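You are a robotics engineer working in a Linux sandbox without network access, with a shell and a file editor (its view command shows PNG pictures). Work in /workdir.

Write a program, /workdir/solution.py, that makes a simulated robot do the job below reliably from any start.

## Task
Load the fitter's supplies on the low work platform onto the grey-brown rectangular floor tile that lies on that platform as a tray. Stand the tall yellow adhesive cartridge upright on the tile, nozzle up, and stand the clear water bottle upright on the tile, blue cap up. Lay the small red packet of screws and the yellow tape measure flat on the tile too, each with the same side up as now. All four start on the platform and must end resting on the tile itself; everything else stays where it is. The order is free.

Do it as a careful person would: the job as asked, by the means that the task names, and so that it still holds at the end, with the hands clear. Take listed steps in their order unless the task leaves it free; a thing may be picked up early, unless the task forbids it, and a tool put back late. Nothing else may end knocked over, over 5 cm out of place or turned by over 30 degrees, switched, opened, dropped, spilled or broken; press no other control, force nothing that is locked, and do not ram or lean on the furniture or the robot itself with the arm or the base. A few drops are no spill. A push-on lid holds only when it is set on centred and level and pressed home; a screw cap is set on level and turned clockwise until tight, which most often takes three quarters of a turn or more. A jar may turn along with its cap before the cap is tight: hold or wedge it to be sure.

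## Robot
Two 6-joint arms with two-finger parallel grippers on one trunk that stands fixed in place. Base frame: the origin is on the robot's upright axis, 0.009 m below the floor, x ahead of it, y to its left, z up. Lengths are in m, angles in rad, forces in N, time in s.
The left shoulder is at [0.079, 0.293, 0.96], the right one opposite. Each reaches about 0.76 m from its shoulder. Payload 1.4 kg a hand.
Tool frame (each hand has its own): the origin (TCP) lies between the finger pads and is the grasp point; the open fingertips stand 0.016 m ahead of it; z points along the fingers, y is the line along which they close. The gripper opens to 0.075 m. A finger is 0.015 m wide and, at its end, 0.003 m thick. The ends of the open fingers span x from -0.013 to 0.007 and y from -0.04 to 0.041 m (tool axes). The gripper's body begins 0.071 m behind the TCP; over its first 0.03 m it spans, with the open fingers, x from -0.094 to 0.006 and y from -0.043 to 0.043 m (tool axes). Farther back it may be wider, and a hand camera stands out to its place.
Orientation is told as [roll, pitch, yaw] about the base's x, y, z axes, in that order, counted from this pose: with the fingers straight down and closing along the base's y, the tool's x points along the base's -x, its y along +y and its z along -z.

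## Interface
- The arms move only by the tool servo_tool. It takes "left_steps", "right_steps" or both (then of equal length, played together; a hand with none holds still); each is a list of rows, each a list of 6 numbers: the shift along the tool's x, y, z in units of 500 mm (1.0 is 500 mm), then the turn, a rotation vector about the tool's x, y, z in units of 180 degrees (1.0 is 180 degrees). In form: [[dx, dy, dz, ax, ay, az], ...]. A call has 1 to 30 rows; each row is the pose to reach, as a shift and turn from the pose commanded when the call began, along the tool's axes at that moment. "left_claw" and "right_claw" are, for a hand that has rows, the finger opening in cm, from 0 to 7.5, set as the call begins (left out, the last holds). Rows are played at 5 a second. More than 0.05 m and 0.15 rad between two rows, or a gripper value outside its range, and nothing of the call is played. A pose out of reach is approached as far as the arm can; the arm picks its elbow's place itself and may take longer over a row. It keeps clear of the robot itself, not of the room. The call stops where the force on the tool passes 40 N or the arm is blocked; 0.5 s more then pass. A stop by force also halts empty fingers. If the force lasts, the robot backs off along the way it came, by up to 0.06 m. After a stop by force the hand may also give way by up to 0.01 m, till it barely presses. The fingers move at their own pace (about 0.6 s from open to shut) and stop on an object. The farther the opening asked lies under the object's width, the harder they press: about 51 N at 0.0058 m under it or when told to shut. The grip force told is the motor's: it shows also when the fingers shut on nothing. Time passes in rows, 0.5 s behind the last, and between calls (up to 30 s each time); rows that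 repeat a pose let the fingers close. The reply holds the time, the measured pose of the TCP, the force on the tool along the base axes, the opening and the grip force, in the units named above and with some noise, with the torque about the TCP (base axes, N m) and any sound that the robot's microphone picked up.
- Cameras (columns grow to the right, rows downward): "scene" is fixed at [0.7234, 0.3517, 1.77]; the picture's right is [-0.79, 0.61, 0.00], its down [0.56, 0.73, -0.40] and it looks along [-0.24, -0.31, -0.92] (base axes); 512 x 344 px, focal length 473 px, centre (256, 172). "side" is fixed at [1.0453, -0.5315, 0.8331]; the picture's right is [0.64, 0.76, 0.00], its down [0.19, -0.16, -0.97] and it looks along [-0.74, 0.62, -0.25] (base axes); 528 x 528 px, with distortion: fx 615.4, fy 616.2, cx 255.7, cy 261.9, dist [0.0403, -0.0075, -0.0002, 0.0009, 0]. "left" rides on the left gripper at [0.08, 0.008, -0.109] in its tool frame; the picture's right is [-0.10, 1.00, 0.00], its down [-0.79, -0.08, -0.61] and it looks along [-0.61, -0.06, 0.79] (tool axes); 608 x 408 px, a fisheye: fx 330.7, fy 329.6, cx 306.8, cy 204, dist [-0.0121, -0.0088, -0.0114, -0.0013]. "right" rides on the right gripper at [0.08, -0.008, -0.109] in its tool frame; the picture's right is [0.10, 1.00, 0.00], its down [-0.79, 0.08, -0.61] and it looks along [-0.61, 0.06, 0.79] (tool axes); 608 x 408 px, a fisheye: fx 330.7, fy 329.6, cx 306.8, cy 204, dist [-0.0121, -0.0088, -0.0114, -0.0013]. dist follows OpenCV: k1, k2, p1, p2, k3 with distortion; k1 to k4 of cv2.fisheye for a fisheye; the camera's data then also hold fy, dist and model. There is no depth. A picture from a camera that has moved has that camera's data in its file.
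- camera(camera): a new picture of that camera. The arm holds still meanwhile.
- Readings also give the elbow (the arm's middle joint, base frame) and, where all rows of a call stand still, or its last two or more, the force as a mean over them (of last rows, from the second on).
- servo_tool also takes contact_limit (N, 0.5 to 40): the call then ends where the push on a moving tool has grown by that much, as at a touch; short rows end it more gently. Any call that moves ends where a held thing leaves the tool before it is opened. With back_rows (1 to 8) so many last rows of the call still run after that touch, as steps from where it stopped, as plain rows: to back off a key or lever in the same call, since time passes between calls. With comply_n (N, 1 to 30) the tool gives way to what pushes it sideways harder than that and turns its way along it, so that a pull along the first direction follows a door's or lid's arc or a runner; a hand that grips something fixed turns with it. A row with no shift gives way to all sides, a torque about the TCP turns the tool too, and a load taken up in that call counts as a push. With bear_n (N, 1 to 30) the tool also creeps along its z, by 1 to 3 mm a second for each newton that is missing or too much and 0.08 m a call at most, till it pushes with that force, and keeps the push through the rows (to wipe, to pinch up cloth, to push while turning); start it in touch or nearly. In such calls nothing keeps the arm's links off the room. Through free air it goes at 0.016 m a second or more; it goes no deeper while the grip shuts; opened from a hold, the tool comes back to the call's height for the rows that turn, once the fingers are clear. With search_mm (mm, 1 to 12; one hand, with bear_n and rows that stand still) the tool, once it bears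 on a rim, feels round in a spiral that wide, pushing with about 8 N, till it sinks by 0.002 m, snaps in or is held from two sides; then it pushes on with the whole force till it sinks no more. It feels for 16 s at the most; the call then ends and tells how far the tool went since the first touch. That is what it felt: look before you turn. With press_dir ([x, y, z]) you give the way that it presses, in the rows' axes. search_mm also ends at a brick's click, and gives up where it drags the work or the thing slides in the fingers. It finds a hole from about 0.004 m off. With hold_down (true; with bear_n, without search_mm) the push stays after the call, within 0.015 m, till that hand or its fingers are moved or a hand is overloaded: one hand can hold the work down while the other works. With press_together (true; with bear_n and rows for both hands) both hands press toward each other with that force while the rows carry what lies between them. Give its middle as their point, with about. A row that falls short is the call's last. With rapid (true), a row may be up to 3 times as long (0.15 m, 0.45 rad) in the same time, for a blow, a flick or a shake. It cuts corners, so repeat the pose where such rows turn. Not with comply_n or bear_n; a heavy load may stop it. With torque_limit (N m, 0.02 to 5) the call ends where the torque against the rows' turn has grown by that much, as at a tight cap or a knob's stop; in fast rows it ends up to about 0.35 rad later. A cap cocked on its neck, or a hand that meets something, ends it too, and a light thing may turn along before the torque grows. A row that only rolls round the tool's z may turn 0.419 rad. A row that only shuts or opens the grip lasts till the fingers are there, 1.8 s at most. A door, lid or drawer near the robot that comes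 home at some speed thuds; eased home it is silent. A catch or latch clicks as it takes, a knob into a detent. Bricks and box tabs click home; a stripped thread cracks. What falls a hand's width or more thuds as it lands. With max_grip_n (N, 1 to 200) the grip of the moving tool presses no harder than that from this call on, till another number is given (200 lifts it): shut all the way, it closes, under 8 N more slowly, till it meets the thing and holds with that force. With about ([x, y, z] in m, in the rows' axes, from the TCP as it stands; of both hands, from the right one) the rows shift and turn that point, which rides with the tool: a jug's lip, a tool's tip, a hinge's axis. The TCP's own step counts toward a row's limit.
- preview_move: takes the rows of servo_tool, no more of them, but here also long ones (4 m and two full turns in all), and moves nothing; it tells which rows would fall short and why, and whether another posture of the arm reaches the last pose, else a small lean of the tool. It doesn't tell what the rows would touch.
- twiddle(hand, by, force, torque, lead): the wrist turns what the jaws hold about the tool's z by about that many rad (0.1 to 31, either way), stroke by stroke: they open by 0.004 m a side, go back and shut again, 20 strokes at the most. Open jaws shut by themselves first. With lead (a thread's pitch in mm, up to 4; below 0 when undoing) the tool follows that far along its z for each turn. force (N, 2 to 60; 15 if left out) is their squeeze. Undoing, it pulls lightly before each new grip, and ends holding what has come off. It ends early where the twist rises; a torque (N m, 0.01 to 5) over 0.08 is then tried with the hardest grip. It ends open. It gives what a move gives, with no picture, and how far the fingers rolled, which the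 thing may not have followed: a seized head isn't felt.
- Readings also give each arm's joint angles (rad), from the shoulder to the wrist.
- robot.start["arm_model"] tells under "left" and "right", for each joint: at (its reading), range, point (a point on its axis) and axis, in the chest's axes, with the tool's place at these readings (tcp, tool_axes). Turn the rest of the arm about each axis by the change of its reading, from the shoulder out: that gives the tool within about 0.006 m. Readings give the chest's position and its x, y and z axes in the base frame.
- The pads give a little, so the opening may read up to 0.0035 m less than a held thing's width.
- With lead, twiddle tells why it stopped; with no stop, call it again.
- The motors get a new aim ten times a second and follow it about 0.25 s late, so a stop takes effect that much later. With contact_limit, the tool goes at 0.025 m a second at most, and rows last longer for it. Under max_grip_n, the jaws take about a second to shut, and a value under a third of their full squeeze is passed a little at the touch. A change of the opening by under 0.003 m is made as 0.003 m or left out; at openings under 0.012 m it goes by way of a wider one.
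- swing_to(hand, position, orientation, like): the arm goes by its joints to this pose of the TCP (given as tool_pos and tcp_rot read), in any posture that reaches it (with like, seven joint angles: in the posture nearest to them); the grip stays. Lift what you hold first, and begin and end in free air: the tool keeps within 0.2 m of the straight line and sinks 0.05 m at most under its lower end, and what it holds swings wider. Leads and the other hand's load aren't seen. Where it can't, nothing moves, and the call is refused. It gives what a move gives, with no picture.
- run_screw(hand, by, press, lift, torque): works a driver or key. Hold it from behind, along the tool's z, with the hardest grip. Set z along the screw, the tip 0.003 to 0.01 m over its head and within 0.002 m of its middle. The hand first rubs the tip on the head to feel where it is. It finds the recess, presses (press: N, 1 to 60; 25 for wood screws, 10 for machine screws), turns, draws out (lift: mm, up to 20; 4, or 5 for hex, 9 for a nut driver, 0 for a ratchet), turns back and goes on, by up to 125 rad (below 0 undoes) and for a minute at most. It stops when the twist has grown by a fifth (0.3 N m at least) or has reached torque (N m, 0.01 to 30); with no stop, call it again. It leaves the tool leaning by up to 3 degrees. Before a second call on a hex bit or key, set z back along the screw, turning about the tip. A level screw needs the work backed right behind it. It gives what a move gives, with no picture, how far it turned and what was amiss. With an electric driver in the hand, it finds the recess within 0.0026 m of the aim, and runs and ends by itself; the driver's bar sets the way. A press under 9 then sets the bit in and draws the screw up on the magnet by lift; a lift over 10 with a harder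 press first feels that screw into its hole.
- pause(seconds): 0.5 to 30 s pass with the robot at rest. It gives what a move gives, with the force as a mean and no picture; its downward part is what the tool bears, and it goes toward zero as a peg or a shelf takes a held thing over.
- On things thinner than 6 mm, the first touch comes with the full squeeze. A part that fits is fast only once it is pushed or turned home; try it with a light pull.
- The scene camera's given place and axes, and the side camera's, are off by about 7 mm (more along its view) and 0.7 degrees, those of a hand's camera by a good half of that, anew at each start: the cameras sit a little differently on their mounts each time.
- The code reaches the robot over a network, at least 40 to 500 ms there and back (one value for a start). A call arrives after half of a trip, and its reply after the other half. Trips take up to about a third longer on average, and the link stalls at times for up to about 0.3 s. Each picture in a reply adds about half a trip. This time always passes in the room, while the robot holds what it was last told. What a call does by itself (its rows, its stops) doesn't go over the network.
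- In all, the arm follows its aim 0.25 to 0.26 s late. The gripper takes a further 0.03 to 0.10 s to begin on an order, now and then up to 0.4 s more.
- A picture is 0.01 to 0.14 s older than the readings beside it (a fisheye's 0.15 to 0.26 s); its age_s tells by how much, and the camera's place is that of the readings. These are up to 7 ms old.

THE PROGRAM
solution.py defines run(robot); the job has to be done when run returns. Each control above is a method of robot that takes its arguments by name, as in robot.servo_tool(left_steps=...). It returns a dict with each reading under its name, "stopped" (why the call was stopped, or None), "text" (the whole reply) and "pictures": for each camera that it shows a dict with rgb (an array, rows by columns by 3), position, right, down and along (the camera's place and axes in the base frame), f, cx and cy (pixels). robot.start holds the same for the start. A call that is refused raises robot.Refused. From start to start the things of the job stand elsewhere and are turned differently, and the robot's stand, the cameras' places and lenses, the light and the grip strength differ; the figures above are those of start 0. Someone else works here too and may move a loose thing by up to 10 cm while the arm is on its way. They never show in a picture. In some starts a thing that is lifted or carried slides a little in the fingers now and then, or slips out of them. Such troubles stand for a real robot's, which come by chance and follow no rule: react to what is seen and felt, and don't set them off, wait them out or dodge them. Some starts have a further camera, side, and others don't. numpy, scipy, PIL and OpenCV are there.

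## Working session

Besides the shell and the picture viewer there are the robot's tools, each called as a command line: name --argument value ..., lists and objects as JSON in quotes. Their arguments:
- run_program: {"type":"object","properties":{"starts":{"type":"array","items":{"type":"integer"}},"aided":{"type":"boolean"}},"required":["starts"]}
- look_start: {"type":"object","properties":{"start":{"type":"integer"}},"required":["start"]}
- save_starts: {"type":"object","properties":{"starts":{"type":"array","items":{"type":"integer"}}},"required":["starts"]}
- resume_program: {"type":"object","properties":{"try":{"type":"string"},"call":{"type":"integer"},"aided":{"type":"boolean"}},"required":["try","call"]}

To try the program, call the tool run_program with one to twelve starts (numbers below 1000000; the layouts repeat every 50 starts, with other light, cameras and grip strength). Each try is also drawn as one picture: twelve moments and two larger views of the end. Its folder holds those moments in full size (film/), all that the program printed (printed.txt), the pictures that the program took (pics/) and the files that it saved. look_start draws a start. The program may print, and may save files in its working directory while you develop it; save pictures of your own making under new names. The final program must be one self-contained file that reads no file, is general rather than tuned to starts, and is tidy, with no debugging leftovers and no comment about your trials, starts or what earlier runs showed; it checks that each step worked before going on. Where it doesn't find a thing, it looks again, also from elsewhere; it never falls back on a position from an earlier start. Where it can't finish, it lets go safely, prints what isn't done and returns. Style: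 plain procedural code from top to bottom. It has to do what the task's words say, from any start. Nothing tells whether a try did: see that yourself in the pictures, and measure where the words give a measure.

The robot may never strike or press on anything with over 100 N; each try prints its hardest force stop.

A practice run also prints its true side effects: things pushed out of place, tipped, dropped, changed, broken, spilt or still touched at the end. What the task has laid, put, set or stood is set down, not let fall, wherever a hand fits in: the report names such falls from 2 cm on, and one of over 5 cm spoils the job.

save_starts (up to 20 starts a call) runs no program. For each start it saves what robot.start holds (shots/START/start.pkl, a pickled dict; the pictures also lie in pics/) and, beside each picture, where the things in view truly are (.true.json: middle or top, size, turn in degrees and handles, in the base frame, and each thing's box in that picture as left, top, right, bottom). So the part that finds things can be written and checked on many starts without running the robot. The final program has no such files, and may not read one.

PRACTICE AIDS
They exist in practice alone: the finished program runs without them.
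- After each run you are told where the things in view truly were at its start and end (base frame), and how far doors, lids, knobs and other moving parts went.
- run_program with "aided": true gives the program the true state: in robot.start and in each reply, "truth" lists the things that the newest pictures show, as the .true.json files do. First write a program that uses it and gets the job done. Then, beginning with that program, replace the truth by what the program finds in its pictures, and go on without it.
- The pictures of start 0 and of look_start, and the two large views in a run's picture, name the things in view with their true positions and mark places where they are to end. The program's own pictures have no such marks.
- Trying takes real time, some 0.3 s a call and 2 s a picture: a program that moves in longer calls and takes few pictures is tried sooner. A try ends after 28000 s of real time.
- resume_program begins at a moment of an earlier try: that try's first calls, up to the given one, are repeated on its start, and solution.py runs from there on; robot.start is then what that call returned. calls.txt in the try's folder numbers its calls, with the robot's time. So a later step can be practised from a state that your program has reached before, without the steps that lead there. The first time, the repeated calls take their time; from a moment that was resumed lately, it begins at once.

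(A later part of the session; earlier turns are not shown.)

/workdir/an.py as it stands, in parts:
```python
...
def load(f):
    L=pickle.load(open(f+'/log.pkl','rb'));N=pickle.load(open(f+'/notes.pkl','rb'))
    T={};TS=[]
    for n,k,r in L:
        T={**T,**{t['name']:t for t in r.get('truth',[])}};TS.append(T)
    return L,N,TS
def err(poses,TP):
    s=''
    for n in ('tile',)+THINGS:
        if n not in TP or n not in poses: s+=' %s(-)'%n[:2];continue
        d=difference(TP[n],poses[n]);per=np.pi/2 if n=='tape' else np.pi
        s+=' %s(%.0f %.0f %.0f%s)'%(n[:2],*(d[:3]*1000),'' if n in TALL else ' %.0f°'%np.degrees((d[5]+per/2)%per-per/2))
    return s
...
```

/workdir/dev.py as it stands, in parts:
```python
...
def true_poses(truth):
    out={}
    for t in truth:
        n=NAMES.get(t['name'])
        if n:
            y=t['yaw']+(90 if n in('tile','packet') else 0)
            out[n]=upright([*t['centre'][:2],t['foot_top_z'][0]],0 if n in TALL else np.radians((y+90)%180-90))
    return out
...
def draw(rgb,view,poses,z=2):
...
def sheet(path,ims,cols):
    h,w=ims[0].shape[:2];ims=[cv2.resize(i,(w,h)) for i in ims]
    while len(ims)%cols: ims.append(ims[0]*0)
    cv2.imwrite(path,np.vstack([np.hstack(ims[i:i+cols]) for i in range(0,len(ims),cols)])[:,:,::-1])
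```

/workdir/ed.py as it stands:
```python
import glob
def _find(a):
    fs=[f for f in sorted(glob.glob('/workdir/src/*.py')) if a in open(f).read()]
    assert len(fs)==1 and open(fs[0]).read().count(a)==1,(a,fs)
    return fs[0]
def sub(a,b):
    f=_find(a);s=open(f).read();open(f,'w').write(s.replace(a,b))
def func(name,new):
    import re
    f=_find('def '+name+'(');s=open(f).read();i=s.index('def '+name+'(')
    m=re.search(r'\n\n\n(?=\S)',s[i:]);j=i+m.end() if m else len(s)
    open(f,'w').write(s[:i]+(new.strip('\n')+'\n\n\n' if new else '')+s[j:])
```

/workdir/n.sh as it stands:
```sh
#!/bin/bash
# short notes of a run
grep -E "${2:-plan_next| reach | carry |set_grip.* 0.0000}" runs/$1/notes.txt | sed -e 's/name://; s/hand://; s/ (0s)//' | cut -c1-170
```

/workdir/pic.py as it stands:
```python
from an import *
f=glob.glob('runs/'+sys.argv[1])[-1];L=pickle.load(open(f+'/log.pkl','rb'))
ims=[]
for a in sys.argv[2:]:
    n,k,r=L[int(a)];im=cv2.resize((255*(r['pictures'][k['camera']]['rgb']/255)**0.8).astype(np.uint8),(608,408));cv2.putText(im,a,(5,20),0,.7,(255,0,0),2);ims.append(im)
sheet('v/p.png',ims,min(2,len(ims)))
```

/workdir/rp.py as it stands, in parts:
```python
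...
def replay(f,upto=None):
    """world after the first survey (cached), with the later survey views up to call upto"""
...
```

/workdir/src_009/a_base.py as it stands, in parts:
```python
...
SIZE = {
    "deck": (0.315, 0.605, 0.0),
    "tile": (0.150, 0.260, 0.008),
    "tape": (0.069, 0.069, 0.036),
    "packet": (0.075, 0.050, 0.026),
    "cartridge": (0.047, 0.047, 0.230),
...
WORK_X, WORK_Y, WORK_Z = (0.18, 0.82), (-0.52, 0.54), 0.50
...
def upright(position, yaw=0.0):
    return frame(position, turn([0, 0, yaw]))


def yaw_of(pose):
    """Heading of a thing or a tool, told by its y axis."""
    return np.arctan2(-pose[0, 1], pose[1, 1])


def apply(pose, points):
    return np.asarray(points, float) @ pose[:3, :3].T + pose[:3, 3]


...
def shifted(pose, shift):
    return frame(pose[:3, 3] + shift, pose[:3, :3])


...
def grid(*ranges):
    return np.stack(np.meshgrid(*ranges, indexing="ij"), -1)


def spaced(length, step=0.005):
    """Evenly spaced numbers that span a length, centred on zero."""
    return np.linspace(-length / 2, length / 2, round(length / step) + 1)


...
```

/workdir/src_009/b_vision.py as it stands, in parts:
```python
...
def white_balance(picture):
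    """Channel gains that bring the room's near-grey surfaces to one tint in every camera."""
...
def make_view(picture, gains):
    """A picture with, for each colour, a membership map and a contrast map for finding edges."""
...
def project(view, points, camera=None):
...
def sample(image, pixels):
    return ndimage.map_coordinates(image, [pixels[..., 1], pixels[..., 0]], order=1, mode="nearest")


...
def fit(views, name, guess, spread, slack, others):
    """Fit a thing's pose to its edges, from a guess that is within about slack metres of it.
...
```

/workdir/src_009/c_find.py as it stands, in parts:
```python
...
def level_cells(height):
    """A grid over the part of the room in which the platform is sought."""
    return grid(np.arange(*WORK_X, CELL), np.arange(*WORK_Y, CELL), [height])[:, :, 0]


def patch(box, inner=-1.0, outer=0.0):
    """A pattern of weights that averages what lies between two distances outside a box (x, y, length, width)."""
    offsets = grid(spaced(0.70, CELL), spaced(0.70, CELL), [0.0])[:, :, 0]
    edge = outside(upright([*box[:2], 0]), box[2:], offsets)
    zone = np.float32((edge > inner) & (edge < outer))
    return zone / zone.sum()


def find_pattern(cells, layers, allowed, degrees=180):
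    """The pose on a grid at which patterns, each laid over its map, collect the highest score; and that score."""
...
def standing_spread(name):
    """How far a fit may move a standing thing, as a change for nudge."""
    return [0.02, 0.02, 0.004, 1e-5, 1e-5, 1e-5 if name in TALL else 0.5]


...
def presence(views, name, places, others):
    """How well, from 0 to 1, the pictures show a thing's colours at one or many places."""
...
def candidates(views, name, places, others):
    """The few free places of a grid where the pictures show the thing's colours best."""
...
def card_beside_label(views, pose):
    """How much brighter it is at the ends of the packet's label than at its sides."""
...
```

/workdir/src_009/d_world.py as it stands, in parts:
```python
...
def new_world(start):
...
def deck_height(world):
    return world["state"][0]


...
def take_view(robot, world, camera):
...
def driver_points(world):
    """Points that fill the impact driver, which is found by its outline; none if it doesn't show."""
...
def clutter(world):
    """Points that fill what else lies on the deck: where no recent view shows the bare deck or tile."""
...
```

View /workdir/v/p.png

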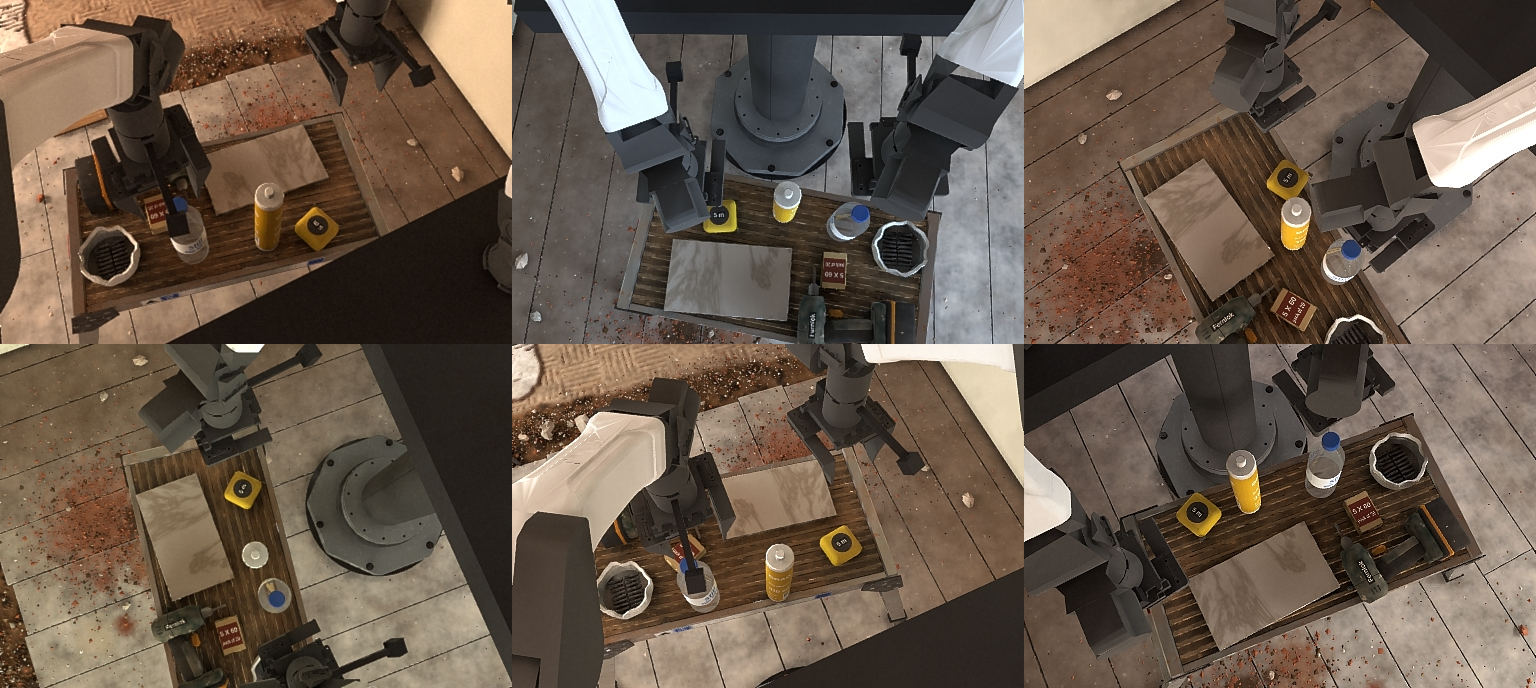

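```bash
cd /workdir && cat dev.py; cat rp.py; cat t_seq.py; ls runs | wc -l; ls runs | tr '\n' ' '; df -h . | tail -1
```

```text
import glob,pickle,time,sys
exec(''.join(open(f).read() for f in sorted(glob.glob('/workdir/src/*.py'))))
np.set_printoptions(precision=4,suppress=True,linewidth=170)
NAMES={'grab adhesive cartridge':'cartridge','old floor tile':'tile','water bottle':'bottle','long screws packet':'packet','tape measure':'tape'}
def true_poses(truth):
    out={}
    for t in truth:
        n=NAMES.get(t['name'])
        if n:
            y=t['yaw']+(90 if n in('tile','packet') else 0)
            out[n]=upright([*t['centre'][:2],t['foot_top_z'][0]],0 if n in TALL else np.radians((y+90)%180-90))
    return out
def read_pose(r,h): return frame(r[h+'_tool_pos'],Rotation.from_euler('xyz',r[h+'_tcp_rot']).as_matrix()@FINGERS_DOWN)
def draw(rgb,view,poses,z=2):
    im=cv2.resize((255*(rgb/255)**0.7).astype(np.uint8),None,fx=z,fy=z,interpolation=cv2.INTER_CUBIC)
    for n,P in poses.items():
        if P is None: continue
        e=trace(view,n,P,4,{k:v for k,v in poses.items() if v is not None})[0]
        for c,o in outlines(n,apply(np.linalg.inv(P),view['pose'][:3,3])):
            o=np.vstack([np.linspace(a,b,8) for a,b in zip(o[:-1],o[1:])])
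            cv2.polylines(im,[((project(view,apply(P,o))+.5)*z*8-4).astype(np.int32)],False,(0,255,0),1,cv2.LINE_AA,3)
        for u in e[:,3:5]: cv2.circle(im,tuple(((u+.5)*z).astype(int)),1,(255,0,255),-1)
    return im
def sheet(path,ims,cols):
    h,w=ims[0].shape[:2];ims=[cv2.resize(i,(w,h)) for i in ims]
    while len(ims)%cols: ims.append(ims[0]*0)
    cv2.imwrite(path,np.vstack([np.hstack(ims[i:i+cols]) for i in range(0,len(ims),cols)])[:,:,::-1])
from an import *
import os
def light(v): return {k:x for k,x in v.items() if k not in('colours','light')}
def replay(f,upto=None):
    """world after the first survey (cached), with the later survey views up to call upto"""
    L,N,TS=load(f);w=new_world(L[0][2])
    class R:
        def camera(s,camera): return L[s.i][2]
    rb=R()
    def tv(i):
        rb.i=i;w['reading']=[x for x in L[:i] if x[0]!='camera'][-1][2];v=take_view(rb,w,L[i][1]['camera']);v['i']=i;return v
    end=[n for n in N if n[1]=='first_survey'][0][0];cams=[i for i in range(end+1) if L[i][0]=='camera']
    c=f+'/w0.pkl'
    if not os.path.exists(c):
        sc=tv(cams[0]);t=find_tile(w,sc);set_state(w,'height',t[2,3],4e-4);set_pose(w,'tile',t);vs=[sc]
        for a in (1,4):
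            calibrate_mount(w,L[cams[a]][1]['camera'],tv(cams[a]));vs+=[tv(cams[a+1]),tv(cams[a+2])]
        calibrate(w,vs);w['deck']=None
        pickle.dump({**w,'views':[light(v) for v in w['views']]},open(c,'wb'))
    w.update(pickle.load(open(c,'rb')))
    w['views']=[{**tv(v['i']),**v} for v in w['views']]
    w['deck']=find_deck(w)
    return w,L,N,TS,tv
def top(w,L,v,cl,z=0.026):
    G=grid(np.arange(.72,.30,-.001),np.arange(.38,-.04,-.001),[deck_height(w)+z])[:,:,0];u=project(v,G).astype(np.float32)
    im=(255*(cv2.remap(L[v['i']][2]['pictures'][v['camera']]['rgb'],u[...,0],u[...,1],cv2.INTER_CUBIC)/255)**.6).astype(np.uint8)
    for p in cl[np.argsort(cl[:,2])]:
        h=(p[2]-deck_height(w))/.08;cv2.circle(im,(int((.38-p[1])*1000),int((.72-p[0])*1000)),1,(int(255*h),int(255-255*abs(2*h-1)),int(255*(1-h))),-1)
    return im
if __name__=='__main__':
    ims=[]
    for f in sorted(glob.glob('runs/'+sys.argv[1])):
        w,L,N,TS,tv=replay(f);ims.append(top(w,L,w['views'][0],clutter(w)))
    sheet('v/p.png',ims,3)
from rp import *
ims=[]
for f in sorted(sum([glob.glob('runs/'+a) for a in sys.argv[2:]],[])):
    w,L,N,TS,tv=replay(f);cl=clutter(w);o=f[5:];real=clutter
    v=w['views'][0];s=.0015;px=lambda p:(int((.36-p[1])/s),int((.72-p[0])/s))
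    G=grid(np.arange(.72,.28,-s),np.arange(.36,-.33,-s),[deck_height(w)+.02])[:,:,0];u=project(v,G).astype(np.float32)
    im=(255*(cv2.remap(L[v['i']][2]['pictures'][v['camera']]['rgb'],u[...,0],u[...,1],cv2.INTER_CUBIC)/255)**.6).astype(np.uint8)
    for p in cl[np.argsort(cl[:,2])]:
        h=(p[2]-deck_height(w))/.08;cv2.circle(im,px(p),0,(int(255*h),int(255-255*abs(2*h-1)),int(255*(1-h))),-1)
    import dev;dev.clutter=lambda w:cl
    for k in range(7):
        u=unfinished(w)
        if not u: break
        t=time.time();p=plan_next(w,u)
        if p is None: o+=' NONE';break
        path=carry_path(w,p,w['poses'][p['name']]@p['hold'],LIFTS);n=p['name']
        o+=' | %s%s %.1f s%.0f t%.0f l%.0f %.0fs'%(n[:2],p['hand'][0].upper(),p['score'],1000*(turn([0,0,-yaw_of(p['hold'])])@p['hold'][:3,3])[0],np.degrees(np.arccos(-p['hold'][2,2])),1000*(path[0][2,3]-p['hold'][2,3]-deck_height(w)),time.time()-t)
        c={'ta':(255,255,0),'ca':(255,128,0),'bo':(0,0,255),'pa':(255,0,0)}[n[:2]]
        cv2.polylines(im,[np.array([px(w['poses'][n][:3,3])]+[px((q@np.linalg.inv(p['hold']))[:3,3]) for q in path])],False,c,1);cv2.circle(im,px((path[1]@np.linalg.inv(p['hold']))[:3,3]),3,c)
        cv2.polylines(im,[cv2.convexHull(np.array([px(q) for q in apply(p['target'],surface(n))]))],True,c,1)
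        set_pose(w,n,p['target'])
    dev.clutter=real;ims.append(im)
    print(o)
sheet('v/'+sys.argv[1]+'.png',ims,3)
49
002_start0 003_start1 003_start10 003_start13 003_start19 003_start3 003_start4 003_start8 004_start0 005_start1 005_start2 005_start3 005_start4 005_start5 005_start6 006_start10 006_start12 006_start13 006_start17 006_start19 006_start7 006_start8 006_start9 007_start19 007_start2 007_start57 007_start58 007_start59 007_start7 007_start8 007_start9 008_start11 008_start14 008_start15 008_start16 008_start18 008_start19 008_start51 008_start59 009_start15 009_start50 009_start53 009_start54 009_start55 009_start56 009_start60 009_start62 009_start63 009_start67 /dev/vda        252G  8.7G   73G  11% /
```

```bash
cd /workdir && cat > t_wb2.py <<'E'
from an import *
# collect first-survey calls for each distinct start
D={}
for f in sorted(glob.glob('runs/00[5-9]*')):
    s=int(f.split('start')[1])
    try: L,N,TS=load(f)
    except Exception as e: print(f,e);continue
    end=[n for n in N if n[1]=='first_survey'][0][0]
    D[s]=(L[:end+1],true_poses(TS[end].values()))
    print(f,end,[L[i][1]['camera'][0] for i in range(end+1) if L[i][0]=='camera'],len(D[s][1]))
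pickle.dump(D,open('surveys.pkl','wb'))
E
python t_wb2.py; ls -la surveys.pkl
```

```text
runs/005_start1 19 ['s', 'r', 'r', 'r', 'l', 'l', 'l'] 5
runs/005_start2 20 ['s', 'r', 'r', 'r', 'l', 'l', 'l'] 5
runs/005_start3 20 ['s', 'r', 'r', 'r', 'l', 'l', 'l'] 5
runs/005_start4 19 ['s', 'r', 'r', 'r', 'l', 'l', 'l'] 5
runs/005_start5 20 ['s', 'r', 'r', 'r', 'l', 'l', 'l'] 5
runs/005_start6 20 ['s', 'r', 'r', 'r', 'l', 'l', 'l'] 5
runs/006_start10 19 ['s', 'r', 'r', 'r', 'l', 'l', 'l'] 5
runs/006_start12 20 ['s', 'r', 'r', 'r', 'l', 'l', 'l'] 5
runs/006_start13 19 ['s', 'r', 'r', 'r', 'l', 'l', 'l'] 5
runs/006_start17 19 ['s', 'r', 'r', 'r', 'l', 'l', 'l'] 5
runs/006_start19 20 ['s', 'r', 'r', 'r', 'l', 'l', 'l'] 5
runs/006_start7 19 ['s', 'r', 'r', 'r', 'l', 'l', 'l'] 5
runs/006_start8 19 ['s', 'r', 'r', 'r', 'l', 'l', 'l'] 5
runs/006_start9 19 ['s', 'r', 'r', 'r', 'l', 'l', 'l'] 5
runs/007_start19 20 ['s', 'r', 'r', 'r', 'l', 'l', 'l'] 5
runs/007_start2 20 ['s', 'r', 'r', 'r', 'l', 'l', 'l'] 5
runs/007_start57 19 ['s', 'r', 'r', 'r', 'l', 'l', 'l'] 5
runs/007_start58 20 ['s', 'r', 'r', 'r', 'l', 'l', 'l'] 5
runs/007_start59 20 ['s', 'r', 'r', 'r', 'l', 'l', 'l'] 5
runs/007_start7 19 ['s', 'r', 'r', 'r', 'l', 'l', 'l'] 5
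runs/007_start8 19 ['s', 'r', 'r', 'r', 'l', 'l', 'l'] 5
runs/007_start9 19 ['s', 'r', 'r', 'r', 'l', 'l', 'l'] 5
runs/008_start11 20 ['s', 'r', 'r', 'r', 'l', 'l', 'l'] 5
runs/008_start14 19 ['s', 'r', 'r', 'r', 'l', 'l', 'l'] 5
runs/008_start15 19 ['s', 'r', 'r', 'r', 'l', 'l', 'l'] 5
runs/008_start16 20 ['s', 'r', 'r', 'r', 'l', 'l', 'l'] 5
runs/008_start18 20 ['s', 'r', 'r', 'r', 'l', 'l', 'l'] 5
runs/008_start19 20 ['s', 'r', 'r', 'r', 'l', 'l', 'l'] 5
runs/008_start51 19 ['s', 'r', 'r', 'r', 'l', 'l', 'l'] 5
runs/008_start59 20 ['s', 'r', 'r', 'r', 'l', 'l', 'l'] 5
runs/009_start15 19 ['s', 'r', 'r', 'r', 'l', 'l', 'l'] 5
runs/009_start50 20 ['s', 'r', 'r', 'r', 'l', 'l', 'l'] 5
runs/009_start53 20 ['s', 'r', 'r', 'r', 'l', 'l', 'l'] 5
runs/009_start54 19 ['s', 'r', 'r', 'r', 'l', 'l', 'l'] 5
runs/009_start55 19 ['s', 'r', 'r', 'r', 'l', 'l', 'l'] 5
runs/009_start56 19 ['s', 'r', 'r', 'r', 'l', 'l', 'l'] 5
runs/009_start60 19 ['s', 'r', 'r', 'r', 'l', 'l', 'l'] 5
runs/009_start62 19 ['s', 'r', 'r', 'r', 'l', 'l', 'l'] 5
runs/009_start63 21 ['s', 'r', 'r', 'r', 'l', 'l', 'l'] 5
runs/009_start67 20 ['s', 'r', 'r', 'r', 'l', 'l', 'l'] 5
-rw-r--r-- 1 agent agent 253729004 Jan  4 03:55 surveys.pkl
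```

```bash
cd /workdir && cat > t_wb3.py <<'E'
from an import *
D=pickle.load(open('surveys.pkl','rb'))
def quant(pics,lo,hi,floor=55):
    rgb=np.vstack([cv2.GaussianBlur(p['rgb'].astype(np.float32),(0,0),2).reshape(-1,3) for p in pics])+1
    rgb=rgb[(rgb[:,1]>floor)&(rgb.max(1)<240)]
    c=rgb[:,2]/rgb[:,0];a,b=np.percentile(c,[lo,hi]);g=rgb[(c>=a)&(c<=b)]
    return 1/np.median(g/g[:,1:2],0)
rows=[]
for s,(L,TP) in D.items():
    cams=[i for i in range(len(L)) if L[i][0]=='camera']
    for cam,idx in (('scene',[0]),('right',[2,3]),('left',[5,6])):
        pics=[L[cams[i]][2]['pictures'][cam] for i in idx];st=L[0][2]['pictures'][cam]
        if s==56 and cam!='scene': pics=[st]
        T=[];W=[]
        for p in pics:
            v=make_view(p,np.ones(3));im=cv2.GaussianBlur(p['rgb'].astype(np.float32),(0,0),1.5)+3
            u=project(v,apply(TP['tile'],grid(spaced(.07),spaced(.16),[.008]).reshape(-1,3)));T.append(np.array([sample(im[...,k],u) for k in range(3)]).T)
        T=np.vstack(T);t=np.median(T/T[:,1:2],0)
        G={'raw':np.ones(3),'old':white_balance(st)}
        for lo,hi in ((0,100),(40,80),(50,95),(70,95),(85,98)):
            G['st%d'%lo]=quant([st],lo,hi);G['sv%d'%lo]=quant(pics,lo,hi);G['bo%d'%lo]=quant(pics+[st],lo,hi)
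        rows.append((s,cam,t,G,np.median(T[:,1])))
pickle.dump(rows,open('wb.pkl','wb'))
for k in rows[0][3]:
    o='%-5s'%k
    for cam in ('scene','right','left'):
        x=np.log([r[2]*r[3][k] for r in rows if r[1]==cam]);br=x[:,2]-x[:,0];gm=x[:,1]-(x[:,0]+x[:,2])/2
        o+=' | %s b/r %.3f sd %.3f [%.2f %.2f] g %.3f sd %.3f'%(cam[0],np.exp(br.mean()),br.std(),np.exp(br.min()),np.exp(br.max()),np.exp(gm.mean()),gm.std())
    print(o)
print(sorted(int(r[4]) for r in rows))
E
python t_wb3.py
```

```text
raw   | s b/r 0.731 sd 0.089 [0.56 0.92] g 1.002 sd 0.013 | r b/r 0.753 sd 0.089 [0.66 0.99] g 1.002 sd 0.012 | l b/r 0.737 sd 0.059 [0.65 0.83] g 1.000 sd 0.011
old   | s b/r 0.752 sd 0.039 [0.66 0.81] g 1.004 sd 0.003 | r b/r 0.776 sd 0.031 [0.74 0.83] g 0.990 sd 0.007 | l b/r 0.755 sd 0.025 [0.71 0.81] g 0.999 sd 0.003
st0   | s b/r 0.916 sd 0.045 [0.84 1.00] g 1.006 sd 0.003 | r b/r 0.957 sd 0.025 [0.91 1.01] g 0.995 sd 0.005 | l b/r 0.906 sd 0.026 [0.86 0.96] g 1.000 sd 0.004
sv0   | s b/r 0.944 sd 0.048 [0.86 1.05] g 1.007 sd 0.004 | r b/r 0.936 sd 0.030 [0.88 1.00] g 1.006 sd 0.004 | l b/r 0.942 sd 0.027 [0.89 0.98] g 0.993 sd 0.005
bo0   | s b/r 0.928 sd 0.047 [0.85 1.02] g 1.006 sd 0.003 | r b/r 0.945 sd 0.026 [0.90 0.99] g 1.001 sd 0.004 | l b/r 0.930 sd 0.026 [0.88 0.98] g 0.993 sd 0.005
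st40  | s b/r 0.889 sd 0.031 [0.83 0.96] g 1.006 sd 0.004 | r b/r 0.924 sd 0.025 [0.88 0.97] g 0.993 sd 0.008 | l b/r 0.884 sd 0.024 [0.84 0.93] g 1.003 sd 0.004
sv40  | s b/r 0.905 sd 0.037 [0.85 0.98] g 1.006 sd 0.004 | r b/r 0.909 sd 0.028 [0.87 0.97] g 1.010 sd 0.004 | l b/r 0.913 sd 0.024 [0.87 0.95] g 0.986 sd 0.006
bo40  | s b/r 0.897 sd 0.034 [0.84 0.97] g 1.006 sd 0.004 | r b/r 0.912 sd 0.026 [0.87 0.96] g 1.005 sd 0.004 | l b/r 0.905 sd 0.025 [0.85 0.94] g 0.991 sd 0.005
st50  | s b/r 0.866 sd 0.022 [0.82 0.92] g 1.006 sd 0.003 | r b/r 0.889 sd 0.025 [0.85 0.94] g 0.992 sd 0.008 | l b/r 0.864 sd 0.024 [0.82 0.90] g 1.002 sd 0.003
sv50  | s b/r 0.876 sd 0.024 [0.83 0.93] g 1.007 sd 0.003 | r b/r 0.888 sd 0.024 [0.86 0.95] g 1.009 sd 0.004 | l b/r 0.883 sd 0.025 [0.84 0.92] g 0.987 sd 0.006
bo50  | s b/r 0.871 sd 0.022 [0.83 0.92] g 1.006 sd 0.003 | r b/r 0.887 sd 0.023 [0.85 0.94] g 1.005 sd 0.004 | l b/r 0.871 sd 0.023 [0.83 0.90] g 0.995 sd 0.004
st70  | s b/r 0.848 sd 0.022 [0.79 0.89] g 1.005 sd 0.004 | r b/r 0.867 sd 0.025 [0.83 0.92] g 0.991 sd 0.013 | l b/r 0.851 sd 0.026 [0.80 0.88] g 1.003 sd 0.004
sv70  | s b/r 0.860 sd 0.019 [0.82 0.90] g 1.006 sd 0.003 | r b/r 0.867 sd 0.023 [0.83 0.92] g 1.007 sd 0.004 | l b/r 0.859 sd 0.025 [0.81 0.90] g 0.993 sd 0.006
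bo70  | s b/r 0.855 sd 0.019 [0.82 0.89] g 1.006 sd 0.003 | r b/r 0.866 sd 0.023 [0.83 0.92] g 1.004 sd 0.006 | l b/r 0.856 sd 0.024 [0.82 0.89] g 1.000 sd 0.004
st85  | s b/r 0.814 sd 0.029 [0.76 0.86] g 1.003 sd 0.004 | r b/r 0.846 sd 0.029 [0.80 0.91] g 1.001 sd 0.007 | l b/r 0.828 sd 0.028 [0.77 0.87] g 1.000 sd 0.006
sv85  | s b/r 0.840 sd 0.021 [0.81 0.87] g 1.005 sd 0.003 | r b/r 0.842 sd 0.027 [0.80 0.90] g 1.004 sd 0.003 | l b/r 0.841 sd 0.029 [0.78 0.89] g 1.002 sd 0.003
bo85  | s b/r 0.830 sd 0.024 [0.79 0.86] g 1.004 sd 0.004 | r b/r 0.844 sd 0.027 [0.80 0.89] g 1.004 sd 0.003 | l b/r 0.837 sd 0.028 [0.79 0.88] g 1.002 sd 0.004
[68, 69, 69, 70, 70, 72, 72, 73, 74, 74, 75, 75, 76, 76, 77, 77, 78, 78, 78, 79, 80, 80, 80, 80, 80, 81, 81, 81, 82, 82, 82, 83, 84, 85, 86, 86, 86, 86, 86, 86, 87, 88, 88, 88, 88, 89, 90, 90, 90, 90, 90, 90, 91, 92, 92, 92, 93, 94, 94, 94, 95, 95, 95, 95, 96, 96, 97, 97, 98, 98, 99, 99, 99, 100, 100, 101, 101, 101, 102, 104, 107, 107, 107, 107, 110, 111, 115, 115, 116, 116, 116, 124, 125, 126, 130, 136]
```

```bash
cd /workdir && python - <<'E'
from ed import *
func('white_balance','''
def white_balance(picture):
    """Channel gains that bring the greyer half of this brownish room to one tint in every camera."""
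    rgb = cv2.GaussianBlur(picture["rgb"].astype(np.float32), (0, 0), 2).reshape(-1, 3) + 1
    rgb = rgb[(rgb[:, 1] > min(55, np.median(rgb[:, 1]))) & (rgb.max(1) < 240)]
    coolness = rgb[:, 2] / rgb[:, 0]
    low, high = np.percentile(coolness, [50, 95])
    grey = rgb[(coolness >= low) & (coolness <= high)]
    return [1.07, 1.0, 0.935] / np.median(grey / grey[:, 1:2], axis=0)
''')
E
cat > t_wb4.py <<'E'
from an import *
import dev
D=pickle.load(open('surveys.pkl','rb'))
for s,(L,TP) in D.items():
    w=new_world(L[0][2]);i=[i for i in range(len(L)) if L[i][0]=='camera'][0];w['reading']=L[i-1][2]
    class R:
        def camera(s,camera): return L[i][2]
    g0=w['gains']['scene'].copy();o='%2d'%s
    for k in (-.1,-.05,0,.05,.1):
        w['gains']['scene']=g0*np.exp([-k/2,0,k/2]);view=take_view(R(),w,'scene')
        cells = level_cells(deck_height(w) + SIZE["tile"][2]);pixels = project(view, cells)
        grey, wood = ((sample(view["colours"][colour][0], pixels) - 0.5) * sample(view["open"], pixels) for colour in ("grey", "wood"))
        box = (0, 0, *SIZE["tile"])
        layers = [(grey / 2, patch(box, -1.0, -0.02) + patch(box, -0.02, -0.002)), (wood, patch(box, 0.002, 0.02))]
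        near=np.linalg.norm(cells-TP['tile'][:3,3],axis=-1)<.1
        o+=' | %.2f %.2f'%(find_pattern(cells,layers,near)[1],find_pattern(cells,layers,~near)[1])
    print(o,flush=True)
E
time python t_wb4.py
```

```text
 1 | 0.74 0.33 | 0.79 0.33 | 0.77 0.33 | 0.71 0.30 | 0.61 0.30
 2 | 0.84 0.42 | 0.90 0.42 | 0.88 0.42 | 0.84 0.42 | 0.79 0.41
 3 | 0.65 0.37 | 0.70 0.35 | 0.69 0.34 | 0.65 0.34 | 0.60 0.32
 4 | 0.67 0.37 | 0.77 0.37 | 0.81 0.37 | 0.79 0.36 | 0.76 0.33
 5 | 0.71 0.33 | 0.82 0.37 | 0.82 0.38 | 0.80 0.36 | 0.74 0.32
 6 | 0.67 0.40 | 0.81 0.37 | 0.83 0.37 | 0.80 0.36 | 0.76 0.33
10 | 0.70 0.42 | 0.78 0.40 | 0.78 0.36 | 0.74 0.33 | 0.68 0.34
12 | 0.68 0.36 | 0.73 0.37 | 0.74 0.38 | 0.73 0.38 | 0.69 0.37
13 | 0.72 0.41 | 0.78 0.37 | 0.79 0.33 | 0.75 0.31 | 0.68 0.31
17 | 0.66 0.33 | 0.73 0.36 | 0.76 0.35 | 0.76 0.37 | 0.71 0.35
19 | 0.70 0.36 | 0.81 0.38 | 0.83 0.41 | 0.81 0.42 | 0.75 0.40
 7 | 0.77 0.42 | 0.82 0.42 | 0.81 0.41 | 0.77 0.40 | 0.71 0.39
 8 | 0.73 0.40 | 0.76 0.40 | 0.74 0.41 | 0.70 0.40 | 0.65 0.39
 9 | 0.65 0.41 | 0.75 0.39 | 0.78 0.38 | 0.76 0.37 | 0.69 0.36
57 | 0.74 0.41 | 0.82 0.37 | 0.82 0.37 | 0.79 0.37 | 0.73 0.35
58 | 0.67 0.40 | 0.74 0.39 | 0.75 0.37 | 0.74 0.37 | 0.71 0.36
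59 | 0.66 0.40 | 0.72 0.36 | 0.73 0.36 | 0.69 0.34 | 0.63 0.31
11 | 0.67 0.37 | 0.77 0.37 | 0.77 0.37 | 0.74 0.36 | 0.70 0.34
14 | 0.65 0.38 | 0.67 0.38 | 0.66 0.37 | 0.64 0.36 | 0.59 0.34
15 | 0.76 0.36 | 0.83 0.36 | 0.87 0.38 | 0.87 0.38 | 0.84 0.37
16 | 0.77 0.40 | 0.79 0.36 | 0.75 0.32 | 0.67 0.32 | 0.57 0.32
18 | 0.64 0.42 | 0.78 0.40 | 0.83 0.39 | 0.81 0.39 | 0.75 0.38
51 | 0.69 0.35 | 0.80 0.33 | 0.81 0.34 | 0.77 0.34 | 0.69 0.33
50 | 0.55 0.34 | 0.60 0.33 | 0.63 0.32 | 0.63 0.31 | 0.60 0.30
53 | 0.63 0.40 | 0.70 0.35 | 0.70 0.37 | 0.68 0.36 | 0.65 0.33
54 | 0.67 0.38 | 0.73 0.38 | 0.73 0.38 | 0.69 0.36 | 0.63 0.34
55 | 0.64 0.35 | 0.77 0.34 | 0.81 0.35 | 0.79 0.35 | 0.73 0.33
56 | 0.67 0.45 | 0.74 0.42 | 0.77 0.43 | 0.75 0.43 | 0.72 0.42
60 | 0.72 0.32 | 0.77 0.31 | 0.76 0.31 | 0.70 0.30 | 0.60 0.30
62 | 0.84 0.38 | 0.85 0.38 | 0.83 0.37 | 0.76 0.35 | 0.68 0.34
63 | 0.71 0.34 | 0.80 0.39 | 0.81 0.40 | 0.76 0.38 | 0.66 0.33
67 | 0.69 0.34 | 0.75 0.33 | 0.78 0.30 | 0.76 0.30 | 0.71 0.30
real	2m1.539s
user	2m1.469s
sys	0m0.204s
```

```bash
cd /workdir && rm -f runs/*/w0.pkl runs/*/w1.pkl; cat > t_wb5.py <<'E'
from rp import *
fs={}
for f in sorted(glob.glob('runs/00[5-9]*')): fs[int(f.split('start')[1])]=f
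fs.pop(56)
for f in list(fs.values())[int(sys.argv[1])::2]:
    w,L,N,TS,tv=replay(f);end=[n for n in N if n[1]=='first_survey'][0][0];TP=true_poses(TS[end].values())
    print(f[5:],err(w['poses'],TP),len(clutter(w)),len(driver_points(w)),flush=True)
E
export OMP_NUM_THREADS=1; (python t_wb5.py 0 > /tmp/a0 & python t_wb5.py 1 > /tmp/a1; wait); cat /tmp/a0 /tmp/a1
```

```text
005_start1  ti(-0 -1 -1 -0°) ta(-0 -0 -0 -0°) ca(-0 0 -0) bo(-1 1 -1) pa(-0 -1 -0 -0°) 12555 6695
005_start3  ti(2 1 -1 1°) ta(2 -1 -0 1°) ca(1 -1 -0) bo(-1 -0 -1) pa(-1 0 -0 0°) 12424 6695
005_start5  ti(-0 -1 -1 -0°) ta(0 -0 -1 -0°) ca(0 0 -1) bo(-0 1 -1) pa(0 0 -1 -1°) 12162 6695
006_start10  ti(-1 -1 -2 0°) ta(-1 -1 -1 -0°) ca(-1 -0 -2) bo(-2 -0 -2) pa(-2 -0 -2 0°) 13512 6695
006_start13  ti(-2 -3 -1 -0°) ta(-1 -2 -1 0°) ca(-0 -1 -1) bo(-0 -0 -1) pa(0 -2 -1 -0°) 12428 6695
008_start19  ti(-0 -2 -2 -0°) ta(-2 -1 -2 0°) ca(0 -0 -2) bo(0 0 -2) pa(0 -1 -2 -1°) 11881 6695
007_start8  ti(-0 -1 -2 -0°) ta(-1 0 -1 -0°) ca(-0 -0 -2) bo(-0 0 -2) pa(1 -0 -2 0°) 11841 6695
007_start57  ti(1 -1 -2 -0°) ta(-0 -1 -1 0°) ca(0 -0 -1) bo(0 -0 -1) pa(-0 -0 -1 1°) 13208 6695
008_start59  ti(-2 -4 -2 -1°) ta(-3 -1 -1 -1°) ca(1 -0 -1) bo(3 1 -1) pa(1 -2 -2 -1°) 12281 6695
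008_start14  ti(-2 -2 -2 -1°) ta(-3 1 -1 -1°) ca(1 1 -1) bo(2 1 -1) pa(1 -1 -1 -1°) 12628 6695
008_start16  ti(0 -2 -1 0°) ta(-1 -2 -1 0°) ca(-0 -1 -1) bo(-0 -1 -1) pa(0 -2 -1 -0°) 12861 6695
008_start51  ti(-0 -2 -1 -1°) ta(-1 -1 -0 -0°) ca(0 0 -1) bo(0 0 -1) pa(0 -2 -1 -0°) 13235 6695
009_start53  ti(2 1 -1 1°) ta(2 -2 -0 1°) ca(1 -1 -0) bo(-1 -0 -1) pa(-2 1 -0 1°) 12828 6695
009_start55  ti(-0 -1 -2 0°) ta(0 0 -1 0°) ca(0 0 -1) bo(0 1 -1) pa(0 0 -1 -0°) 11676 6695
009_start62  ti(-1 -3 -0 -1°) ta(-3 -0 0 -1°) ca(0 -1 0) bo(2 -0 -0) pa(1 -2 0 -1°) 12520 6695
009_start67  ti(-0 0 -2 0°) ta(-0 -0 -2 1°) ca(-0 1 -2) bo(-1 1 -2) pa(-) 12538 6695
007_start2  ti(-2 1 -1 -0°) ta(-2 1 -1 1°) ca(-2 1 -1) bo(-2 1 -1) pa(-2 1 -1 -0°) 12285 6695
005_start4  ti(-1 -2 -2 -0°) ta(-2 -1 -2 0°) ca(-1 -1 -2) bo(-1 0 -2) pa(0 -1 -2 -0°) 13411 6695
005_start6  ti(-0 -0 -1 -0°) ta(-1 1 -0 -0°) ca(1 1 -0) bo(1 0 -1) pa(1 0 -0 -1°) 13055 6695
006_start12  ti(0 -2 -1 -0°) ta(-1 -1 -1 -1°) ca(-1 -1 -1) bo(0 -1 -1) pa(-0 -2 -1 -0°) 11724 6695
006_start17  ti(0 -0 -2 0°) ta(-0 -0 -2 1°) ca(0 1 -2) bo(-0 1 -2) pa(-14 8 -2 3°) 11398 6695
007_start7  ti(0 -1 -2 -0°) ta(-1 -1 -2 0°) ca(-0 -0 -2) bo(-0 -0 -2) pa(-1 -0 -2 0°) 12490 6695
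007_start9  ti(-0 -0 -2 -0°) ta(-0 0 -2 -0°) ca(0 1 -2) bo(1 1 -2) pa(-0 0 -2 -0°) 12387 6695
007_start58  ti(2 -1 -2 -0°) ta(0 0 -1 -0°) ca(1 -0 -1) bo(1 1 -2) pa(2 1 -1 0°) 12621 6695
008_start11  ti(-3 0 -3 -0°) ta(-3 2 -2 -0°) ca(-2 1 -2) bo(-1 1 -3) pa(-) 12755 6695
009_start15  ti(-3 1 -3 -0°) ta(-3 2 -2 -0°) ca(-2 1 -3) bo(-1 2 -2) pa(-2 1 -2 0°) 12473 6695
008_start18  ti(-1 -1 -3 -0°) ta(-1 -0 -2 -0°) ca(-1 -0 -2) bo(-1 0 -2) pa(-1 -0 -2 -0°) 12119 6695
009_start50  ti(2 1 -1 1°) ta(2 -1 -1 1°) ca(-0 -1 -1) bo(-1 -1 -1) pa(-2 -0 -1 0°) 13130 6695
009_start54  ti(-2 -3 -3 -1°) ta(-4 -1 -2 -0°) ca(-1 -1 -2) bo(-0 -0 -2) pa(0 -2 -2 -1°) 13402 6695
009_start60  ti(-1 0 -2 0°) ta(-0 -1 -1 -1°) ca(0 -0 -1) bo(-0 -0 -1) pa(-1 -0 -1 -0°) 12927 6695
009_start63  ti(0 -0 -1 0°) ta(-0 -1 -1 1°) ca(0 1 -1) bo(-1 1 -1) pa(0 1 -1 0°) 12076 6695
```

```bash
cd /workdir && for r in 009_start67 006_start17 008_start11; do python an.py $r | head -8 | cut -c1-150; ./n.sh $r "survey" | head -3 | cut -c1-60; done
```

```text
20 0  ti(0 0 -2 0°) ta(0 -1 -2 1°) ca(0 1 -2) bo(-1 1 -2) pa(-) 
25 right  ti(1 -0 -2 0°) ta(0 -0 -2 1°) ca(1 1 -2) bo(-1 0 -2) pa(-) ti bo ca ta
27 right  ti(1 -0 -2 1°) ta(0 -0 -2 1°) ca(0 1 -2) bo(-1 0 -2) pa(-) ti ca
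32 left  ti(0 -0 -2 0°) ta(0 -1 -2 1°) ca(1 1 -2) bo(-1 0 -2) pa(-) ti bo ca ta
34 left  ti(0 -1 -2 0°) ta(0 -1 -2 1°) ca(0 0 -2) bo(-0 -0 -2) pa(-) ti bo ca ta
37 scene  ti(0 -1 -2 0°) ta(0 -1 -2 1°) ca(0 0 -2) bo(-0 -0 -2) pa(-) ti bo ca ta
40 scene  ti(0 -1 -2 0°) ta(0 -1 -2 1°) ca(0 0 -2) bo(-0 -0 -2) pa(0 -0 -2 0°) ti bo ca ta pa
42 right  ti(2 -1 -2 0°) ta(-0 -1 -2 1°) ca(0 0 -2) bo(-0 -0 -2) pa(0 -0 -2 0°) ti ta
1-20 first_survey 0 -> True (11s)
21-37 survey ((right [429 -99 853 y10 t5]) (right [469 -99 8
83-87 survey ((right [431 -169 854 y10 t5])) -> None
19 0  ti(-3 10 -1 -0°) ta(-) ca(-) bo(-) pa(-) 
36 1  ti(-3 10 -0 -0°) ta(-) ca(-) bo(-) pa(-) 
53 2  ti(2 -2 -1 0°) ta(2 -3 -0 1°) ca(2 -1 -0) bo(1 -1 -1) pa(-13 6 -1 3°) 
58 scene  ti(3 -2 -1 0°) ta(2 -3 -1 1°) ca(2 -1 -0) bo(1 -1 -1) pa(1 -1 -1 0°) bo ca ta pa ti
60 right  ti(3 -2 -1 0°) ta(2 -3 -1 0°) ca(2 -1 -0) bo(1 -1 -1) pa(1 -1 -1 0°) ta ti
63 scene  ti(3 -2 -1 0°) ta(2 -3 -1 0°) ca(2 -1 -0) bo(2 -1 -1) pa(2 -2 -1 0°) bo ca ta pa ti
66 scene  ti(3 -2 -1 0°) ta(2 -3 -1 0°) ca(2 -1 -0) bo(2 -1 -1) pa(2 -2 -1 0°) bo ca ta pa ti
68 right  ti(4 -1 -0 0°) ta(1 -2 -0 0°) ca(2 -1 -0) bo(2 -1 -1) pa(2 -2 -1 0°) ta ti
1-19 first_survey 0 -> False (3s)
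20-36 first_survey 1 -> False (3s)
37-53 first_survey 2 -> True (12s)
20 0  ti(-2 -0 -3 -0°) ta(-2 1 -2 -0°) ca(-2 1 -2) bo(-0 1 -3) pa(-) 
25 right  ti(-2 -0 -3 -0°) ta(-2 1 -2 -0°) ca(-2 1 -3) bo(-0 1 -3) pa(-) ti bo ca ta
27 right  ti(-2 -0 -3 0°) ta(-2 1 -2 -0°) ca(-) bo(-1 1 -3) pa(-) ti bo
32 left  ti(-2 -1 -3 -0°) ta(-2 1 -2 -0°) ca(-) bo(-0 0 -3) pa(-) ti bo
34 left  ti(-2 -1 -3 -0°) ta(-2 1 -2 -0°) ca(-) bo(-0 0 -3) pa(-) ti bo
37 scene  ti(-2 -0 -3 -0°) ta(-2 1 -3 -0°) ca(-) bo(-0 1 -3) pa(-) ti bo ta
40 scene  ti(-2 -0 -3 -0°) ta(-2 1 -3 -0°) ca(-1 0 -3) bo(-0 1 -3) pa(0 0 -3 -1°) ti bo ca ta pa
42 right  ti(-0 2 -3 0°) ta(-0 1 -2 -0°) ca(-1 1 -2) bo(-0 1 -3) pa(0 0 -3 -1°) ti ca ta
1-20 first_survey 0 -> True (14s)
21-37 survey ((right [367 -41 848 y10 t5]) (right [407 -41 8
48-52 survey ((right [369 -108 849 y10 t5])) -> None
```

```bash
cd /workdir && python - <<'E'
from an import *
for r in ('009_start67','006_start17','008_start11'):
    L,N,TS=load('runs/'+r);prev=None
    for i in range(45):
        TP=true_poses(TS[i].values())
        if prev:
            for n in TP:
                if n in prev and np.linalg.norm((TP[n]-prev[n])[:3,3])>.003: print(r,i,n,(TP[n]-prev[n])[:3,3].round(3))
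        prev=TP
E
python pic.py 008_start11 25 27
```

```text
008_start11 43 tape [-0.037 -0.045  0.   ]
```

View /workdir/v/p.png

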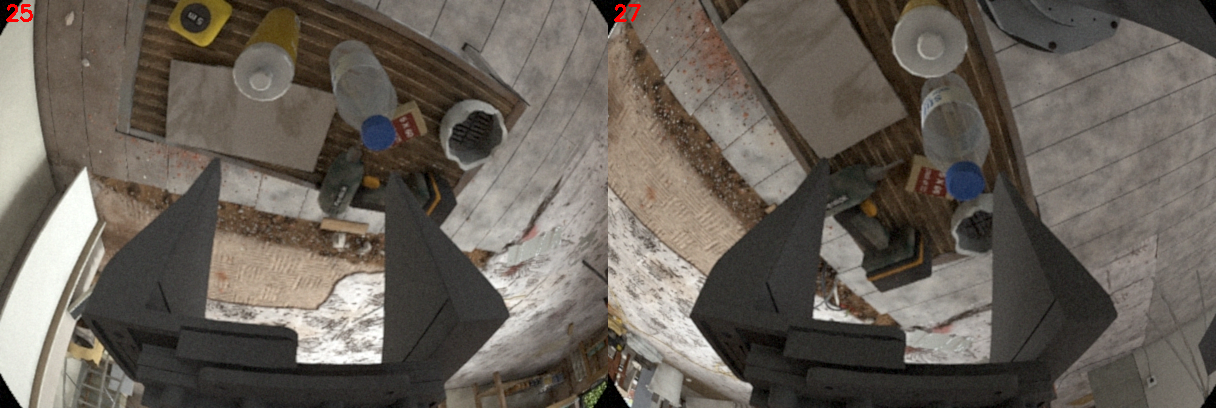

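```bash
cd /workdir && cat > t_pk.py <<'E'
from rp import *
ims=[]
for r in sys.argv[1:]:
    w,L,N,TS,tv=replay('runs/'+r);TP=true_poses(TS[20].values());views=w['views'];name='packet';height=deck_height(w)
    others={k:v for k,v in w['poses'].items() if k!=name}
    places = grid(*(np.arange(*limits, 0.004) for limits in (WORK_X,WORK_Y)), [height])[:, :, 0]
    print(r,TP[name][:3,3],np.degrees(yaw_of(TP[name])),[round(float(presence([v],name,TP[name][:3,3],others)),2) for v in views],presence(views,name,TP[name][:3,3],others))
    for place in candidates(views,name,places,others):
        for yaw in np.radians([0,30,60]):
            pose,match,shown=fit(views,name,upright(place,yaw),standing_spread(name),.01,others);print(' ',place,pose[:3,3],np.degrees(yaw_of(pose)).round(),round(match,2),round(shown,2),card_beside_label(views,pose))
    for v in views:
        im=draw(L[v['i']][2]['pictures'][v['camera']]['rgb'],v,{**others,name:shifted(TP[name],[0,0,-.002])},4);u=(project(v,apply(TP[name],[0,0,.026]))*4).astype(int)
        im=np.pad(im,((150,150),(150,150),(0,0)));u=np.clip(u,0,[im.shape[1]-300,im.shape[0]-300]);ims.append(im[u[1]:u[1]+300,u[0]:u[0]+300])
sheet('v/p.png',ims,5)
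E
python t_pk.py 009_start67 006_start17 008_start11
```

```text
009_start67 [0.554 0.103 0.495] -28.0 [0.27, 0.0, 0.39, 0.34, 0.41] 0.39115044
  [0.544  0.108  0.4933] [0.538  0.1108 0.4935] -24.0 0.52 2.96 0.9266835
  [0.544  0.108  0.4933] [0.5457 0.1068 0.4936] 29.0 0.3 3.39 -0.2813742
  [0.544  0.108  0.4933] [0.5408 0.1119 0.4929] 66.0 0.4 3.07 -0.22853273
006_start17 [0.554 0.103 0.507] -28.0 [0.43, 0.0, 0.44, 0.32, 0.42] 0.4559667
  [0.544  0.108  0.5051] [0.5395 0.1105 0.5054] -25.0 0.55 2.94 0.16153035
  [0.544  0.108  0.5051] [0.5471 0.1065 0.5057] 31.0 0.31 3.32 -0.30691296
  [0.544  0.108  0.5051] [0.542  0.111  0.5045] 66.0 0.49 3.02 -0.07358451
008_start11 [0.479 0.143 0.491] -43.0 [0.43, 0.0, 0.4, 0.33, 0.29] 0.41485953
  [0.468  0.148  0.4885] [0.4723 0.147  0.4881] 5.0 0.33 3.11 -0.94037247
  [0.468  0.148  0.4885] [0.4737 0.1476 0.4882] 14.0 0.33 3.16 -1.0825498
  [0.468  0.148  0.4885] [0.4686 0.1534 0.4876] 51.0 0.46 3.12 1.3118458
```

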